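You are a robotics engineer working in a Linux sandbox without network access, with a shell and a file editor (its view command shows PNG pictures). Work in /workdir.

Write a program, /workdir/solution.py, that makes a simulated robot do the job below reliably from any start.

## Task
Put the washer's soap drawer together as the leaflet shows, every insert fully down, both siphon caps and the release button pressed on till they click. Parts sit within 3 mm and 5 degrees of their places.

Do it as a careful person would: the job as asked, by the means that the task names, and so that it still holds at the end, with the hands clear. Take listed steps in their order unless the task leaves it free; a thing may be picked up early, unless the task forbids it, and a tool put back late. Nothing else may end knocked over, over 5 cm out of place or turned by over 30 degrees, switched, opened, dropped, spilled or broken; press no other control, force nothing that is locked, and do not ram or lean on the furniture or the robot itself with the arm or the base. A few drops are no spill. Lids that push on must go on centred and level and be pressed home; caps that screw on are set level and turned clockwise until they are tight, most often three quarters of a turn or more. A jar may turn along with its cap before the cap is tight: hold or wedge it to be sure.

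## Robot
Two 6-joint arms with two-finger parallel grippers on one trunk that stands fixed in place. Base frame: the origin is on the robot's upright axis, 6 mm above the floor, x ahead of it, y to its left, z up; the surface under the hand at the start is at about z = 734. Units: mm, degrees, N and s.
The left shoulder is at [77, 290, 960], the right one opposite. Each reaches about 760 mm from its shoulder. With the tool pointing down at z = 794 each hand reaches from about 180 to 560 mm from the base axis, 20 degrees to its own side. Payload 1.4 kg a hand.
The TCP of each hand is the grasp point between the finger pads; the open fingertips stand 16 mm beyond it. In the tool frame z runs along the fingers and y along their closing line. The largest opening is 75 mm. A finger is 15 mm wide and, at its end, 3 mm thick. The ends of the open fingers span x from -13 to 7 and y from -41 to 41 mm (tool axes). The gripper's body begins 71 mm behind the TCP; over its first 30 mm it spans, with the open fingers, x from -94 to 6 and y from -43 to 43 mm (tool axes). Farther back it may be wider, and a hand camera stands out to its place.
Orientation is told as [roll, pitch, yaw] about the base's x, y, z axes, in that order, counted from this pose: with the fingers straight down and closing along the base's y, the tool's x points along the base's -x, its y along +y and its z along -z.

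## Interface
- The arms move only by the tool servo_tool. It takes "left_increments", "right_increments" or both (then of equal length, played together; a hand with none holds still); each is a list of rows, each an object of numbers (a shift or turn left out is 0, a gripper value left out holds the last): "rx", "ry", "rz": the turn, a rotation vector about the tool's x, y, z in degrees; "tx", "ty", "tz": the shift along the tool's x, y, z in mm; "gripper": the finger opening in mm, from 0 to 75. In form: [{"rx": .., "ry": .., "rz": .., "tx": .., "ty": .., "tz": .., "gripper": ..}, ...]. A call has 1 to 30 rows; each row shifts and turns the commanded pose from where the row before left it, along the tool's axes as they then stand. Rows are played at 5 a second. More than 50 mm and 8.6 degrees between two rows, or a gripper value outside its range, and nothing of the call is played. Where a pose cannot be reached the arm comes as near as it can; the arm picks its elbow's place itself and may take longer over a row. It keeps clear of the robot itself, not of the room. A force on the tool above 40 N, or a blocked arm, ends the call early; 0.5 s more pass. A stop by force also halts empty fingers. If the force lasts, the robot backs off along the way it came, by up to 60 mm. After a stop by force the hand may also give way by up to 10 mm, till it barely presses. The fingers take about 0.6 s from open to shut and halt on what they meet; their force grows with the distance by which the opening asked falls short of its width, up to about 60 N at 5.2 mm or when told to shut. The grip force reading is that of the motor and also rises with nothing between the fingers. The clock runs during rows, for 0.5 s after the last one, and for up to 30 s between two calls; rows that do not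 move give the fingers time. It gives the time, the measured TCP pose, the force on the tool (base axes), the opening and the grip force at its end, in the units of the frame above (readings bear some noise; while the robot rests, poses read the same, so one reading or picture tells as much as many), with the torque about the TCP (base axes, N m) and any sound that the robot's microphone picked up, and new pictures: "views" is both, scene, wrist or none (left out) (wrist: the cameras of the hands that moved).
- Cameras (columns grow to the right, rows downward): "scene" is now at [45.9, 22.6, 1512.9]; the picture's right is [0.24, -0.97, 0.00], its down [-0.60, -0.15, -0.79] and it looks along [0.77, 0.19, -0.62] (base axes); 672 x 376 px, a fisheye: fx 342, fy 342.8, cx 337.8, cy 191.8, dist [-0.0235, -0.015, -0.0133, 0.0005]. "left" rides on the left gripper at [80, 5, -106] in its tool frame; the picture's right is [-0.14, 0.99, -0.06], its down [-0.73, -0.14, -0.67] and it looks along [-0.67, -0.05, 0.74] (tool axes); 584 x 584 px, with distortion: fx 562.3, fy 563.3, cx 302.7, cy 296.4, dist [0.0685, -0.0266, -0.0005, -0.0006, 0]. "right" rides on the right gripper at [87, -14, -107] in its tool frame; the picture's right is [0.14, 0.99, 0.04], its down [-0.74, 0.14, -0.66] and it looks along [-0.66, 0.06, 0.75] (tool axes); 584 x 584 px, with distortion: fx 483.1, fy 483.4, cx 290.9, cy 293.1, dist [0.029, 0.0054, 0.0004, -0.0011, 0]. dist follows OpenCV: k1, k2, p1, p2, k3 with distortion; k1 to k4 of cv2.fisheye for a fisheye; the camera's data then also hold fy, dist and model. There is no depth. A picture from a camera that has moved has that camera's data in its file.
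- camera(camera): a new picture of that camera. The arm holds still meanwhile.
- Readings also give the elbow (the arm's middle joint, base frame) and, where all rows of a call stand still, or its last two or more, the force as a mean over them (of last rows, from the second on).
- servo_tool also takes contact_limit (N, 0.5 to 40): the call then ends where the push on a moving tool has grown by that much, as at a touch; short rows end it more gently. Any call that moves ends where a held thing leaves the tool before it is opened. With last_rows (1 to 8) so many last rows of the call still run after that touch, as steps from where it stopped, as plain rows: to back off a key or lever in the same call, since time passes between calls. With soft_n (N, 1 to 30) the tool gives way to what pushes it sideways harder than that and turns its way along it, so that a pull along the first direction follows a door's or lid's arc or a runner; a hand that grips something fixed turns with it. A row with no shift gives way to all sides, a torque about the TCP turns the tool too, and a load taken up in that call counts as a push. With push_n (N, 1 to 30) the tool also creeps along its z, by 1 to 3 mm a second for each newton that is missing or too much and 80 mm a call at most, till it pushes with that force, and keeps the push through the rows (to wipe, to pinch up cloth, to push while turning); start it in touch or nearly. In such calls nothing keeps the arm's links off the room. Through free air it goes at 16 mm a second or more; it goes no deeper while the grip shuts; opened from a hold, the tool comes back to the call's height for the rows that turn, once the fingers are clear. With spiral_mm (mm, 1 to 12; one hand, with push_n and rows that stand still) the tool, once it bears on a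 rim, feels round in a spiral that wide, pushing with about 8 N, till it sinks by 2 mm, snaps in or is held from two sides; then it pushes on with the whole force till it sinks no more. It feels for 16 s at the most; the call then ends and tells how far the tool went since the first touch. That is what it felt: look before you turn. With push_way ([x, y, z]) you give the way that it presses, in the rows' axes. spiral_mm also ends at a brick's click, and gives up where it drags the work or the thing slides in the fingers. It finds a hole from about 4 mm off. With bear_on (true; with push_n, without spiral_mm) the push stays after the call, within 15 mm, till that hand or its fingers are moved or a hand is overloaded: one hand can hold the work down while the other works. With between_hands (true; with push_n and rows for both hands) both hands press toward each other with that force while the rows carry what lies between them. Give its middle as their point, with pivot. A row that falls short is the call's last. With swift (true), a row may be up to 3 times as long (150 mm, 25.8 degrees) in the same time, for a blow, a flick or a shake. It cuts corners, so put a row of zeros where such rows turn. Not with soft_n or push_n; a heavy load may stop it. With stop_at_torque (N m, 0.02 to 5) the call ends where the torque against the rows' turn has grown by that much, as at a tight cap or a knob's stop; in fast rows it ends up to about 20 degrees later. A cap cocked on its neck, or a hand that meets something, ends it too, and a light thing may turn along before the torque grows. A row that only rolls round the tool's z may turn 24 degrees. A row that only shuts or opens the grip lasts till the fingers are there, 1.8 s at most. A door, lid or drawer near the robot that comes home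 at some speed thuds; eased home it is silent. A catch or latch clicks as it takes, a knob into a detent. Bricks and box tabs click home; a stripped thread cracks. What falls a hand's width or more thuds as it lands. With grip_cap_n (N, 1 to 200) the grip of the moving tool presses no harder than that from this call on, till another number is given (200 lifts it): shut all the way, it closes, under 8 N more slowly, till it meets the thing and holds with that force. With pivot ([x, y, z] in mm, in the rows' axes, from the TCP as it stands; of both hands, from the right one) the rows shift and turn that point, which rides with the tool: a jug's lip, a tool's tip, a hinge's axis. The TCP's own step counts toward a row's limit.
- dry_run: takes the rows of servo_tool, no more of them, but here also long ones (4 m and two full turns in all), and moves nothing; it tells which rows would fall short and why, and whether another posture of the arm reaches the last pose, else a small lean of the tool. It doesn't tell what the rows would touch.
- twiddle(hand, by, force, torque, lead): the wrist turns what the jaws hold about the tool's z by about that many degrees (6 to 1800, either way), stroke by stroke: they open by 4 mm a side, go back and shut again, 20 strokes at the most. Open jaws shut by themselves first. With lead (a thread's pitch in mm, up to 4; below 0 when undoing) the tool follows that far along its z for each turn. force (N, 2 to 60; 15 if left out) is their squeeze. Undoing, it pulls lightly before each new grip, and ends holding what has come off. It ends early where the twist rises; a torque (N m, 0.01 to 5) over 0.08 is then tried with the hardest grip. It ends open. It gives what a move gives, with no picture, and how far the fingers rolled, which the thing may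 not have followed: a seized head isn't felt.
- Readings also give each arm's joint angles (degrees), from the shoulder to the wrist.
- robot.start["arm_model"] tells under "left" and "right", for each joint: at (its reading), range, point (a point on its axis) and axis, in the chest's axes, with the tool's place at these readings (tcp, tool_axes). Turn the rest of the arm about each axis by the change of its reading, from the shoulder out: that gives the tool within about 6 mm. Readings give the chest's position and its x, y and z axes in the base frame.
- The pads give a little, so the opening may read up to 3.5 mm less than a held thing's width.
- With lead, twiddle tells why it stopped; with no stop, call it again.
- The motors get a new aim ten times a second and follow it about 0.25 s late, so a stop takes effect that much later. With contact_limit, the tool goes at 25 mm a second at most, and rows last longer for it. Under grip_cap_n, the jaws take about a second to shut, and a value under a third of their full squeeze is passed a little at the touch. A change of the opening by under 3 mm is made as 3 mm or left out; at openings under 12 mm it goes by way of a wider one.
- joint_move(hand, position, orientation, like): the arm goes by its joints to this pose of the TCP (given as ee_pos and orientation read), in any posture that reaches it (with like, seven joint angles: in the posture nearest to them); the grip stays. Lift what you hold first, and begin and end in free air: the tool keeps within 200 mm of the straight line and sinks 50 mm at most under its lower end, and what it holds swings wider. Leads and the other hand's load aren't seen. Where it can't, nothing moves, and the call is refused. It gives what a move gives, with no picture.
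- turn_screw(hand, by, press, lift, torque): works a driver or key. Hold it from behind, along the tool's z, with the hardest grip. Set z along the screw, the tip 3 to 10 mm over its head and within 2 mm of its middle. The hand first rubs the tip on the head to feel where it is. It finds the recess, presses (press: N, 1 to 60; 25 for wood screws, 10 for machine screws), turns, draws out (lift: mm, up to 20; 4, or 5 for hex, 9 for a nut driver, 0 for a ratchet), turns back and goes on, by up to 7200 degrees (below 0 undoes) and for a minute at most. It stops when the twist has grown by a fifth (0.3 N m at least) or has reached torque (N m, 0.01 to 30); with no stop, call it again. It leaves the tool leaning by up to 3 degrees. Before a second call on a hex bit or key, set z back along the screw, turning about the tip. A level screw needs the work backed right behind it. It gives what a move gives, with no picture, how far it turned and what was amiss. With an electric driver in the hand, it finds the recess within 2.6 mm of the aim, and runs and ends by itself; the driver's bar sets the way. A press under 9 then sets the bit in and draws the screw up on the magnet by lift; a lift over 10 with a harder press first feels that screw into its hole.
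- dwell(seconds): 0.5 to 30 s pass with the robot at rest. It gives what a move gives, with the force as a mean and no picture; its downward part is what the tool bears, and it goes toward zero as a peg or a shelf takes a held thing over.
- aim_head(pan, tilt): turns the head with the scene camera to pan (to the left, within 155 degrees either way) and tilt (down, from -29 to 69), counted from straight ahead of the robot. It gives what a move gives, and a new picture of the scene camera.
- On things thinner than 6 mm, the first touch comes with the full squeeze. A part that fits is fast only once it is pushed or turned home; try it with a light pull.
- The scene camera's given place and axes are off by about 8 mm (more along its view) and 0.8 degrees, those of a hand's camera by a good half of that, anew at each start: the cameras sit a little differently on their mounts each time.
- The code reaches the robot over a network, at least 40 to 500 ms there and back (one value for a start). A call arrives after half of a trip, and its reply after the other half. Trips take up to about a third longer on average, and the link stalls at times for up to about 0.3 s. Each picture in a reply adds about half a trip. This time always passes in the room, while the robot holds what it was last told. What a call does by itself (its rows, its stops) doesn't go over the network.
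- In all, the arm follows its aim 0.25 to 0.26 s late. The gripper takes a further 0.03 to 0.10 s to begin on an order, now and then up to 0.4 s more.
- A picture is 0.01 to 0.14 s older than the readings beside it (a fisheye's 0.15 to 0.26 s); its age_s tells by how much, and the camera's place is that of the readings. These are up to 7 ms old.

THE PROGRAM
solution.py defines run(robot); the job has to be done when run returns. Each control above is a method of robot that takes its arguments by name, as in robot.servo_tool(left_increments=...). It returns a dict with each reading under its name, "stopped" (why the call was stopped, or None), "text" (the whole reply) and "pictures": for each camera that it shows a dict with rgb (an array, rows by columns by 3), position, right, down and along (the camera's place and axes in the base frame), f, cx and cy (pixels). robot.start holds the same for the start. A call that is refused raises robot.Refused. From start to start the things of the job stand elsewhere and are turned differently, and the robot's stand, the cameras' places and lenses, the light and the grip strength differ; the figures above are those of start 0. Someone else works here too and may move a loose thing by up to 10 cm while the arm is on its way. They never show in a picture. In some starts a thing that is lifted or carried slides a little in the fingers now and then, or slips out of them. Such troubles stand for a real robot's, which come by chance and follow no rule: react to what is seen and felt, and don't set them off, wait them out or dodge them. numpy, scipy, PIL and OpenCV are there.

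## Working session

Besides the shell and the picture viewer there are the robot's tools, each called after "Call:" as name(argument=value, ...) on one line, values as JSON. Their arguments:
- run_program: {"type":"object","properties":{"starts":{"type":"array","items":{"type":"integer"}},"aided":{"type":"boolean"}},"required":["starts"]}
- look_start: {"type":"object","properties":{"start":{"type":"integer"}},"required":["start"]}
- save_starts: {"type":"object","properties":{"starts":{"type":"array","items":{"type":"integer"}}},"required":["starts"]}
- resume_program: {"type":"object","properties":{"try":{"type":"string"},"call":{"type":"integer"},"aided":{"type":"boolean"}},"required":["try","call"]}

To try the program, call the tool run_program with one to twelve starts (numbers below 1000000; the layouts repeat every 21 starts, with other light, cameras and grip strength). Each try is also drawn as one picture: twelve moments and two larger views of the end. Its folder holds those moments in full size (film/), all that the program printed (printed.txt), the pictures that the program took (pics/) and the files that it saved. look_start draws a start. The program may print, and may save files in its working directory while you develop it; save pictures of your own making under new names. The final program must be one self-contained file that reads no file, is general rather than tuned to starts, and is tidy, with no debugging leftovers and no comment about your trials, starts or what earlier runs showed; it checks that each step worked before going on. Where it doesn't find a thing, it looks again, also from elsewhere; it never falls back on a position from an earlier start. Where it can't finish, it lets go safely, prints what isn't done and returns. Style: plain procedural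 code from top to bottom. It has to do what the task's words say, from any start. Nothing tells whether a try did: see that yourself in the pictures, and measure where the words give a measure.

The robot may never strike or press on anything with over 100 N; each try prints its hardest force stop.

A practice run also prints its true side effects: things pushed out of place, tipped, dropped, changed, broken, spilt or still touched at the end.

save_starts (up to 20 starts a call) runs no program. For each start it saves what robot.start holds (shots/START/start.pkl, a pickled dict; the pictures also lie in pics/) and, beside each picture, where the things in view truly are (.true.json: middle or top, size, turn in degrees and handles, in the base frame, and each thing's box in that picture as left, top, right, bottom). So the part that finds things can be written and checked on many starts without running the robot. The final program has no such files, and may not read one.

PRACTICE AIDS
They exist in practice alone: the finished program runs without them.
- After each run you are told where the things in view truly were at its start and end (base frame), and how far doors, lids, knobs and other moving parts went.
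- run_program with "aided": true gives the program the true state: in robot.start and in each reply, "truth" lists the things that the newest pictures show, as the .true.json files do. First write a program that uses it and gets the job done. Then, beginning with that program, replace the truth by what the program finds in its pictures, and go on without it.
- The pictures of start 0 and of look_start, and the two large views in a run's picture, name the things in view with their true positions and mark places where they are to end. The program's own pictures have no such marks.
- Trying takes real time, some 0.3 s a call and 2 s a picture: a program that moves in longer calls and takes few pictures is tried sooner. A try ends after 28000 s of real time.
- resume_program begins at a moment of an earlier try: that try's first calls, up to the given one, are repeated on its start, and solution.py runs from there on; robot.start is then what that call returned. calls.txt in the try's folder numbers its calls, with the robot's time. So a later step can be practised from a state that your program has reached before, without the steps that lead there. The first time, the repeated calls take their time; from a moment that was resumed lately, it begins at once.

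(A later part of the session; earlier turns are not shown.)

```bash
cd /workdir && cat src/h_handle.py src/i_insert.py src/z_run.py
```

```text
# ---------------------------------------------------------------------------
# Taking parts and setting them down
# ---------------------------------------------------------------------------
def lose(part):
    """Note that a part's pose is no longer known."""
    for hand, arm in ARMS.items():
        if arm["held"] is part:
            part["pose"], arm["held"] = tool_now(hand) @ part["in_hand"], None
    part["last"] = np.r_[part["pose"][:2, 3], WORLD["board"][2, 3]]
    part["pose"] = None
    return Trouble(f"the {part['kind']} is not where it should be")


def check_hold(hand):
    part = ARMS[hand]["held"]
    if ARMS[hand]["gap"] < max(part["width"] / 2 - 1, 0.6):
        raise lose(part)


def lift(robot, hand, height):
    """Lift the held part straight up, unless it holds fast."""
    relax(robot, hand)
    rise(robot, hand, 20, 6)
    log("lift", ARMS[hand]["force"])
    if ARMS[hand]["force"][2] < -8:
        kind = ARMS[hand]["held"]["kind"]
        let_go(robot, hand, 10)
        raise Trouble(f"the {kind} does not come free")
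    if height > 25:
        rise(robot, hand, height - 20, 8)
    check_hold(hand)


def jog_level(robot, hand, goal, tolerance=3.0):
    """Jog the fingers to the height that they have in the goal pose, as far as they are free to go. Gives their miss."""
    for jogs_left in range(3, -1, -1):
        miss = apply(tool_now(hand) - goal, PINCH)
        if -2.5 < miss[2] < tolerance or not jogs_left or not jog(robot, hand, np.sign(miss[2])):
            break
    return miss


def descend(robot, hand, goal, tolerance):
    """Lower the open fingers round a part, anew if one comes down on top of it. Tells whether they got there."""
    tips = placed_balls(goal, hand_balls(hand, ARMS[hand]["gap"]))
    floor, aim = max((ground_height(tips[:, :3]) - tips @ (0, 0, 1, -1)).max(), 0), goal
    for _ in range(3):
        settle(robot, hand, goal, tolerance=tolerance)
        go_straight(robot, hand, aim, 8)
        miss = jog_level(robot, hand, goal)
        log("  descend", miss, floor)
        if miss[2] < floor + 5.5:
            settle(robot, hand, goal, tolerance=1.3, tries=4)
            return True
        rise(robot, hand, 20)
        aim = shifted(aim, miss * (-0.7, -0.7, 0))
    return False


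def grasp(robot, part, move, goal):
    """Shut the fingers, which stand near the goal pose, on a part. Tells whether they hold it."""
    hand = move["hand"]
    grip, width, _ = (column[move["grip"]] for column in grip_table(hand, part["kind"]))
    relax(robot, hand, min(width + 16, move["opening"]))
    if part["pose"] is not None:
        jog_level(robot, hand, straddling(goal, ARMS[hand]["gap"] - width), 3.7)
    # The lower of two fingers leaves the ground as they shut, so the hand follows it down.
    for spare in (9, 3) if abs(goal[2, 1]) > 0.2 and part["pose"] is not None else ():
        if (tool_now(hand) - goal)[2, 3] > 1.5:
            jog(robot, hand, 1)
        play(robot, hand, [ARMS[hand]["aim"]] * 2, min(width + spare, move["opening"]))
        log("  sloping", ARMS[hand]["gap"], difference(tool_now(hand), goal, apply(goal, PINCH)), ARMS[hand]["force"])
    play(robot, hand, [ARMS[hand]["aim"]] * 3, 0)
    log("gripped", ARMS[hand]["gap"], difference(tool_now(hand), goal, apply(goal, PINCH)))
    if not max(width - 4.5, 0.6) < ARMS[hand]["gap"] < width + 2:
        relax(robot, hand, move["opening"])
        return False
    slip = apply(inv(tool_now(hand)) @ goal, PINCH) - PINCH
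    part.update(pose=None, in_hand=shifted(inv(grip), slip * (1, 0, 1)), width=width, grip=move["grip"])
    ARMS[hand]["held"] = part
    return True


def take(robot, part, move):
    """Come over a part, see where it is from there unless it is hidden, grip it and lift it."""
    hand = move["hand"]
    part.setdefault("bad grips", []).append((hand, move["grip"]))
    goal = move["start"] @ grip_table(hand, part["kind"])[0][move["grip"]]
    come_over(robot, hand, within_reach(hand, goal), 30, move["opening"])
    view = registered(hand_view(robot, hand))
    if in_sight(view, apply(part["pose"], KINDS[part["kind"]]["shape"]["filling"]), screens_for(part)).mean() > 0.45:
        fit = track_lying(part, [view], 0.1)
        log("take", part["kind"], fit["merit"], fit["count"], difference(fit["pose"], part["pose"], fit["pivot"]))
        if fit["merit"] < 0.3:
            raise lose(part)
        goal = nudged(goal, difference(fit["pose"], part["pose"], apply(goal, PINCH)) * (1, 1, 1, 0, 0, 1), apply(goal, PINCH))
    goal, spare = within_reach(hand, goal), move["opening"] - grip_table(hand, part["kind"])[1][move["grip"]]
    if norm((straddling(goal, spare) - tool_now(hand))[:2, 3]) > 5:
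        go_straight(robot, hand, shifted(straddling(goal, spare), 30 * Z))
    if not (descend(robot, hand, straddling(goal, spare), spare / 9) and grasp(robot, part, move, goal)):
        rise(robot, hand, 50)
        raise Trouble(f"the fingers missed the {part['kind']}")
    lift(robot, hand, 50)
    part["bad grips"].pop()


def hand_over(robot, part, move):
    """Hold a part out in the air, and take it with the other hand."""
    taker, giver = move["hand"], other_hand(move["hand"])
    grip, width = grip_table(taker, part["kind"])[0][move["grip"]], part["width"]
    travel(robot, giver, joints_for(giver, move["start"] @ inv(part["in_hand"])))
    travel(robot, taker, joints_for(taker, move["start"] @ grip @ STAND_OFF), move["opening"], False)
    for _ in range(3):
        check_hold(giver)
        see_in_hand(giver, [hand_view(robot, giver)], 7)
        place, view = tool_now(giver) @ part["in_hand"], hand_view(robot, taker)
        fit = track(part, [view], place, trust([1] * 6), shift_grid(10, 1, *view["pose"][:3, :2].T))
        log("offered", fit["merit"], fit["count"], difference(fit["pose"], place, fit["pivot"]))
        if fit["merit"] > 0.4:
            mend(view, place, fit["pose"])
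        go_straight(robot, taker, place @ grip @ pose(-30 * Z))
        go_straight(robot, taker, place @ grip, 7)
        settle(robot, taker, place @ grip, tolerance=1.5, axes=tool_now(taker)[:3, :3], tries=4)
        settle(robot, giver, tool_now(taker) @ inv(part["in_hand"] @ grip), apply(part["in_hand"] @ grip, PINCH), 1.5,
               axes=tool_now(giver)[:3, :3], tries=4)
        if grasp(robot, part, move, tool_now(giver) @ part["in_hand"] @ grip):
            ARMS[giver]["held"] = None
            relax(robot, giver, width + 20)
            go_straight(robot, giver, tool_now(giver) @ STAND_OFF)
            travel(robot, giver, parked(giver))
            return
        go_straight(robot, taker, place @ grip @ STAND_OFF)
    raise Trouble(f"the {part['kind']} could not be passed to the other hand")


def see_in_hand(hand, views, radius):
    """Find how the held part has slid and turned between the fingers' pads. Tells whether it is to be seen there."""
    part, tool = ARMS[hand]["held"], tool_now(hand)
    x, y, z = tool[:3, :3].T
    planned = inv(grip_table(hand, part["kind"])[0][part["grip"]])
    expected = tool @ nudged(planned, difference(part["in_hand"], planned, PINCH) * (1, 0, 1, 0, 1, 0), PINCH)
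    fits = []
    for reach, step in ((radius, 1.0), (16, 1.5)):
        # The button is too squat for a small tilt to show.
        tilt = 0.1 if part["kind"] == "button" else reach / 3
        fits.append(track(part, views, expected, trust([reach / 3, 0.1, reach / 3, 0.1, tilt, 0.05], tool[:3, :3]),
                          shift_grid(reach, step, x, z), np.outer(np.arange(-(reach // 2), reach // 2 + 1) * 2.5 * step, y),
                          apply(tool, PINCH)))
        log("in hand", len(views), fits[-1]["merit"], fits[-1]["count"], difference(inv(tool) @ fits[-1]["pose"], planned, PINCH))
        if fits[-1]["merit"] > 0.48:
            break
    fit = fits[-1] if fits[-1]["merit"] > fits[0]["merit"] + 0.04 else fits[0]
    if fit["merit"] > 0.3:
        part["in_hand"] = inv(tool) @ fit["pose"]
    return fit["merit"] > 0.3


def let_go(robot, hand, spare):
    part = ARMS[hand]["held"]
    relax(robot, hand)
    part["pose"], ARMS[hand]["held"] = tool_now(hand) @ part["in_hand"], None
    play(robot, hand, [ARMS[hand]["aim"]] * 2, part["width"] + 3)
    relax(robot, hand, part["width"] + spare)
    rise(robot, hand, 50, 7)


def set_down(robot, hand, target):
    """Stand or lay the held part on the ground, in about the target pose."""
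    part = ARMS[hand]["held"]
    kind = KINDS[part["kind"]]
    come_over(robot, hand, target @ inv(part["in_hand"]), 25)
    check_hold(hand)
    see_in_hand(hand, [registered(hand_view(robot, hand))], 5)
    goal = target @ inv(part["in_hand"])
    go_straight(robot, hand, goal, 5)
    for _ in range(4):
        if not jog(robot, hand, 1):
            break
    log("down", difference(tool_now(hand), goal, apply(goal, PINCH)), ARMS[hand]["force"])
    let_go(robot, hand, 20)
    rotation = levelled(part["kind"], part["pose"])[:3, :3]
    up = rotation[:, np.abs(rotation[2]).argmax()]
    level = turn_onto(up * np.sign(up[2]), Z) @ rotation
    part["pose"] = resting(kind["shape"], apply(part["pose"], kind["shape"]["middle"]), level)


def put_aside(robot, hand):
    """Set the held part down wherever that is easiest."""
    part = ARMS[hand]["held"]
    check_hold(hand)
    places = np.vstack(stops_for(part, KINDS[part["kind"]]["rests"]))
    costs = grip_costs(hand, part["kind"], places, obstacles_besides(), 30, 20, 1)[:, part["grip"]] + 5 * (places[:, 2, 2] < 0.9)
    if not np.isfinite(costs.min()):
        raise Trouble(f"there is no place to set the {part['kind']} down")
    set_down(robot, hand, places[costs.argmin()])


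# ---------------------------------------------------------------------------
# Putting a held part into the drawer
# ---------------------------------------------------------------------------
def shows_drawer(view, point):
    """Whether a hand's view shows the drawer about where it should be. If so the view's pose is mended by it,
    most exactly about the given point."""
    hidden = np.any([view["range"] < 0] + [covered(view, *held) for held in shapes_in_hands()], 0)
    bare, expected = dict(edged(view), range=view["range"] * ~hidden), WORLD["drawer"]
    shifts = shift_grid(9, 0.7, *view["pose"][:3, :2].T)
    scores = score_shifts(bare, STATION, expected, shifts, 4, 700)
    guess = shifted(expected, shifts[np.argmax(scores * (1 - 0.02 * norm(shifts, axis=1)))])
    fits = [fit_edges([bare], STATION, start, trust([1] * 3 + [0.2] * 3), (7, 5, 3, 2), shapes_besides(), expected, point)
            for start in (guess, expected)]
    fit = max(fits, key=lambda choice: choice["score"] - 0.01 * norm(difference(choice["pose"], expected, point)[:3]))
    if fit["score"] < 0.48:
        fit = max(fit, search_about(bare, STATION, expected, 16, 1.5), key=lambda choice: choice["score"])
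    play_in_blocks = trust([0.4, 0.2, 0.1, 0.05, 0.05, 0.1], expected[:3, :3])
    fit = fit_edges([bare], DRAWER, fit["pose"], play_in_blocks, (2, 1.5, 1.5), shapes_besides(), pivot=point)
    log("  drawer", view["camera"], fit["score"], fit["count"], difference(fit["pose"], expected, point))
    keep("drawer", view, fit)
    if fit["score"] < 0.42 or fit["count"] < 50:
        return False
    mend(view, expected, fit["pose"])
    return True


def find_drawer_again(robot, hand):
    """Find the board with the head, and with a free hand the drawer, which can slide between its blocks."""
    overview(robot)
    view = look_at(robot, hand, apply(WORLD["drawer"], 25 * Z), [-25 * SIDE[hand]], 330, 60)
    shifts = np.vstack([shift_grid(6, 2) - WORLD["board"][:3, 0] * slide for slide in range(0, 120, 8)])
    guess = shifted(WORLD["board"], shifts[score_shifts(view, DRAWER, WORLD["board"], shifts, 5, 400).argmax()])
    fit = search_about(view, DRAWER, guess, 24, 6)
    log("drawer again", fit["score"], difference(fit["pose"], WORLD["drawer"], WORLD["drawer"][:3, 3]))
    if fit["score"] < 0.42:
        raise Trouble("the drawer is no longer between its blocks")
    step = difference(fit["pose"], WORLD["drawer"], WORLD["drawer"][:3, 3]) * (1, 1, 0, 0, 0, 1)
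    move = nudged(np.eye(4), step, WORLD["drawer"][:3, 3])
    WORLD["drawer"] = move @ WORLD["drawer"]
    for part in WORLD["parts"]:
        if part.get("done"):
            part["pose"] = move @ part["pose"]


def watch(robot, holder, point):
    """Bring the free hand to where its camera sees a point of the other from the side. Tells whether it can."""
    watcher, balls = other_hand(holder), balls_at(holder, ARMS[holder]["q"])
    balls = np.vstack([balls + (0, 0, height, 0) for height in (-50, 0, 30)])
    azimuths = azimuth_of(tool_now(holder)[:3, 1]) + np.array([-15, 15, 165, 195])
    try:
        travel(robot, watcher, view_joints(watcher, point - 45 * Z, azimuths, 250, 50, 75, balls)[0], WIDE_OPEN, False)
    except Trouble:
        return False
    return True


def views_of(robot, cameras, point):
    """Those views of these hands that show the drawer."""
    return [view for view in [hand_view(robot, camera) for camera in cameras] if shows_drawer(view, point)]


def take_aim(robot, cameras, radius):
    """See how the part in the first of these hands stands to the drawer. Tells whether the drawer is there."""
    hand = cameras[0]
    part = ARMS[hand]["held"]
    check_hold(hand)
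    views = views_of(robot, cameras, apply(tool_now(hand) @ part["in_hand"], 5 * Z))
    if views and not see_in_hand(hand, views, radius):
        raise Trouble(f"the {part['kind']} is not to be seen in the hand")
    return bool(views)


def misplacement(hand, seat):
    """Shift and turn of the held part from its seat, along the drawer's axes."""
    miss = difference(tool_now(hand) @ ARMS[hand]["held"]["in_hand"], seat, seat[:3, 3])
    return (miss.reshape(2, 3) @ WORLD["drawer"][:3, :3]).ravel()


def tool_for(hand, seat, offset):
    """The tool pose at which the held part is so far shifted and turned from its seat."""
    step = (np.reshape(offset, (2, 3)) @ WORLD["drawer"][:3, :3].T).ravel()
    return nudged(seat, step, seat[:3, 3]) @ inv(ARMS[hand]["held"]["in_hand"])


def line_up(robot, hand, step, seat):
    """Bring the held part just over the mouth of its seat. Gives the hands that see it; none if the drawer is gone."""
    part = ARMS[hand]["held"]
    entry = np.r_[step["landing"], step["mouth"] - step["seat"][2], step["tilt"]]
    come_over(robot, hand, tool_for(hand, seat, entry), OVER_DRAWER - step["mouth"])
    cameras = [hand] + [other_hand(hand)] * watch(robot, hand, apply(tool_now(hand) @ part["in_hand"], 10 * Z))
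    for radius in (7, 3):
        if not take_aim(robot, cameras, radius):
            return []
        goal, miss = tool_for(hand, seat, entry), misplacement(hand, seat) - entry
        if norm(miss[:3] - 8 * Z) > 7 or norm(miss[3:5]) > 2 or radius > 3:
            arc = point_slopes(hand, PINCH)[:3, 1]
            go_straight(robot, hand, shifted(goal, 8 * arc / arc[2]), 7)
        settle(robot, hand, goal, part["in_hand"][:3, 3], radius / 4, lowered=True)
        log("lined up", wrist_change(hand, goal, part["in_hand"][:3, 3], True)[1], misplacement(hand, seat) - entry)
    return cameras


def lean_on(robot, hand, bearing, force):
    """Let the shoulder bear down by so many degrees beyond its friction, while the held part exerts a force."""
    arm = ARMS[hand]
    aim = arm["q"] + lead_for(hand, SHOULDER) + lead_for_force(hand, arm["held"]["in_hand"][:3, 3], force) + bearing * SHOULDER
    aim[1] -= lead_for_force(hand, arm["held"]["in_hand"][:3, 3], force * Z)[1]
    play(robot, hand, list(np.linspace(arm["aim"], aim, int(np.abs(aim - arm["aim"])[3:].max()) + 2)[1:]) + [aim])


def land(robot, hand, step, seat):
    """Lower the part by the shoulder till it bears on something. Gives that bearing, or None if the part has sunk in."""
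    depth, bearing, now = step["mouth"] - step["seat"][2], 1.1, misplacement(hand, seat)
    for _ in range(9):
        before = now
        lean_on(robot, hand, bearing, -2 * Z * (now[2] < depth + 2.5))
        now = misplacement(hand, seat)
        log("  land", bearing, now - (0, 0, depth, 0, 0, 0), ARMS[hand]["force"])
        if now[2] < depth - step["sunk"]:
            return None
        if before[2] - now[2] < 1:
            if ARMS[hand]["force"][2] > 2.5 or bearing > 1.7:
                break
            bearing += 0.35
    return bearing


def feel_in(robot, cameras, step, seat):
    """Land the part on the mouth of its seat. While it sits on the rim, see where it is, and push it the way
    it has to go, harder till it slides. Tells whether it has sunk into its seat."""
    hand, depth, guides = cameras[0], step["mouth"] - step["seat"][2], list(step["guides"])
    for looks_left in range(3 + len(guides), -1, -1):
        bearing = land(robot, hand, step, seat)
        if bearing is None or not looks_left or not take_aim(robot, cameras, 3):
            break
        start = misplacement(hand, seat)
        entered = start[2] < depth and not step["snaps"]
        way = (guides[0] if entered else step["landing"]) - start[:2]
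        guides = guides[1:] or guides if entered else guides
        log("  on rim", start - (0, 0, depth, 0, 0, 0))
        if norm(way) > 7 + norm(step["landing"]) * 1.3 or abs(start[5]) > 2.5 and not step["snaps"]:
            break
        for force in (2.5, 3.7, 4.9) if entered else (1.3, 1.9, 2.6, 3.4, 4.3):
            lean_on(robot, hand, bearing, WORLD["drawer"][:3, :2] @ unit(way) * force - 2 * Z)
            now = misplacement(hand, seat)
            log("  feel", force, now - (0, 0, depth, 0, 0, 0), ARMS[hand]["force"])
            if start[2] - now[2] > 2.5 or (now - start)[:2] @ unit(way) > norm(way) + 0.5 + force / 2:
                break
    return bearing is None and norm(misplacement(hand, seat)[:2]) < 4.5


def has_snapped():
    return bool(WORLD["sounds"]) and WORLD["sounds"][-1] != "pop"


def push_home(robot, hand, step, home, point):
    """Push a point of the tool down till the tool is home, harder while it does not move. Tells whether it got there.
    The push on the overhanging tab leans towards the drawer, which would tip up otherwise."""
    arm, force, height = ARMS[hand], 0.0, apply(tool_now(hand) - home, point)[2]
    way = -Z - 0.25 * WORLD["drawer"][:3, 0] * (step["kind"] == "button")
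    for _ in range(30):
        before = height
        q = joints_for(hand, shifted(home, max(height - np.clip(height, 3, 10), -4) * Z))
        if q is None:
            break
        aim = q + lead_for(hand, q - arm["q"], slow=True) + lead_for_force(hand, point, force * way)
        play(robot, hand, list(np.linspace(arm["aim"], aim, 4)[1:]) + [aim])
        height = apply(tool_now(hand) - home, point)[2]
        log("  push", force, (difference(tool_now(hand), home, apply(home, point)).reshape(2, 3) @ WORLD["drawer"][:3, :3]).ravel(), arm["force"], arm["gap"])
        if before - height < 1.5 or height < 0.5:
            force += 4
        if has_snapped() or height < -13 or force > (33 if step["snaps"] else 16 if height > 0.5 else 8):
            break
    relax(robot, hand)
    log("relaxed", apply(tool_now(hand) - home, point))
    return apply(tool_now(hand) - home, point)[2] < 4.5 or has_snapped()


def press_on(robot, hand, step, seat):
    """Press a part that was let go loose on its seat with the lowest corner of the shut fingertips."""
    top, rotation = apply(seat, KINDS[step["kind"]]["shape"]["size"] * Z), tool_now(hand)[:3, :3]
    corner = np.array([np.clip(-60 * rotation[2, 0], -5, 5), 0, FINGERTIP])
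    home = within_reach(hand, pose(top, rotation) @ pose(-corner))
    relax(robot, hand, 0)
    views_of(robot, [hand], top)
    go_straight(robot, hand, shifted(home, 8 * Z), 7)
    settle(robot, hand, home, corner)
    push_home(robot, hand, step, home, corner)
    rise(robot, hand, 50, 7)


def is_seated(robot, cameras, part, step, seat):
    """Look whether a part that was pushed home and let go sits fully down."""
    views = views_of(robot, cameras, seat[:3, 3] + 30 * Z)
    fit = track(part, views, seat, trust([0.3, 0.3, 3, 0.4, 0.4, 0.3]), np.outer(np.arange(-2, 50, 0.7), Z)) if views else None
    log("RESULT", step["name"], fit and fit["merit"], fit and difference(fit["pose"], seat, fit["pivot"]), WORLD["sounds"])
    if step["snaps"]:
        return has_snapped()
    if fit and fit["merit"] > 0.3:
        part["pose"] = fit["pose"]
    elif not inspect(robot, part):
        raise lose(part)
    miss = difference(part["pose"], seat, apply(seat, KINDS[part["kind"]]["shape"]["middle"]))
    return norm(miss[:3]) < 2.7 and angle_between(part["pose"][:3, 2], Z) < 4


def insert(robot, hand, step, target):
    """Put the held part in its seat and let go of it."""
    part, in_drawer = ARMS[hand]["held"], inv(WORLD["drawer"]) @ target
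    for _ in range(5):
        seat = WORLD["drawer"] @ in_drawer
        cameras = line_up(robot, hand, step, seat)
        WORLD["sounds"].clear()
        if not cameras:
            find_drawer_again(robot, other_hand(hand))
        elif (feel_in(robot, cameras, step, seat)
              and push_home(robot, hand, step, seat @ inv(part["in_hand"]), part["in_hand"][:3, 3])):
            let_go(robot, hand, 8)
            for _ in range(2):
                if step["snaps"] and not has_snapped():
                    press_on(robot, hand, step, seat)
            if not is_seated(robot, cameras, part, step, seat):
                raise Trouble(f"the {step['name']} is not fully down")
            part.update(pose=seat, done=True)
            return
        else:
            lift(robot, hand, OVER_DRAWER - step["seat"][2] - misplacement(hand, seat)[2])
    raise Trouble(f"the {step['name']} does not go in")


# ---------------------------------------------------------------------------
# The job
# ---------------------------------------------------------------------------
def is_in_the_way(other, part, step):
    """Whether a part could be brought to its seat if the other were not there."""
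    place, other["pose"] = other["pose"], None
    move = plan_move(part, step)
    other["pose"] = place
    return move is not None


def next_move(robot, step):
    """The part to move next for a step, and its move: a part for the step, or else one that is in its way."""
    loose = [part for part in WORLD["parts"] if not part.get("done")]
    wanted = [part for part in loose if part["kind"] == step["kind"]]
    for part in loose:
        if part["pose"] is None:
            search_for(robot, part)
    seat = apply(WORLD["drawer"], step["seat"])
    wanted.sort(key=lambda part: (not part.get("in work"), norm(part["pose"][:3, 3] - seat)))
    for part in wanted:
        if not inspect(robot, part):
            raise lose(part)
        move = plan_move(part, step)
        if move:
            part["in work"] = True
            return part, move
    spots = np.array([wanted[0]["pose"][:3, 3], seat])
    near = [(norm(part["pose"][:3, 3] - spots, axis=1).min(), part) for part in loose if part is not wanted[0]]
    culprits = ([part for distance, part in near if distance < 250 and is_in_the_way(part, wanted[0], step)]
                or [part for distance, part in near if distance < 80])
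    for part in sorted(culprits, key=lambda culprit: REGRIP_COST[culprit["kind"]]):
        move = inspect(robot, part) and plan_move(part, None)
        if move:
            return part, move
    raise Trouble(f"the {step['name']} cannot be gripped where it lies")


def do_step(robot, step):
    """Move parts till this step of the leaflet is done; after a mishap, look again and go on from there."""
    mishaps = []
    for _ in range(18):
        try:
            for hand in HANDS:
                if ARMS[hand]["held"]:
                    put_aside(robot, hand)
            checkpoint(step["name"])
            part, move = next_move(robot, step)
            log("PLAN", step["name"], part["kind"], move["hand"], move["final"], bool(move["passed_on"]), move["opening"], [round(np.degrees(np.arcsin((move[k] @ grip_table("left", part["kind"])[0][move["grip"]])[2, 0]))) for k in ("start", "target")], move["start"][:3, 3], move["target"][:3, 3])
            take(robot, part, move)
            if move["passed_on"]:
                move = move["passed_on"]
                hand_over(robot, part, move)
            if move["final"]:
                insert(robot, move["hand"], step, move["target"])
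                return
            set_down(robot, move["hand"], move["target"])
        except Trouble as trouble:
            log("TROUBLE", trouble)
            mishaps.append(trouble)
            if len(mishaps) > 7:
                raise
    raise Trouble(f"the {step['name']} could not be brought to its place")


def run(robot):
    left_to_do = list(STEPS)
    try:
        get_bearings(robot)
        survey(robot)
        find_parts(robot)
        for step in STEPS:
            do_step(robot, step)
            left_to_do.pop(0)
    except (Trouble, robot.Refused) as trouble:
        print(f"Stopped because {trouble}. Not done: {', '.join(step['name'] for step in left_to_do)}.")
    for hand in HANDS:
        try:
            if ARMS[hand].get("held"):
                put_aside(robot, hand)
            if "board" in WORLD:
                travel(robot, hand, parked(hand))
        except (Trouble, robot.Refused) as trouble:
            print(f"The {hand} hand is not clear: {trouble}.")
    if not left_to_do:
        print("The soap drawer is put together.")
```

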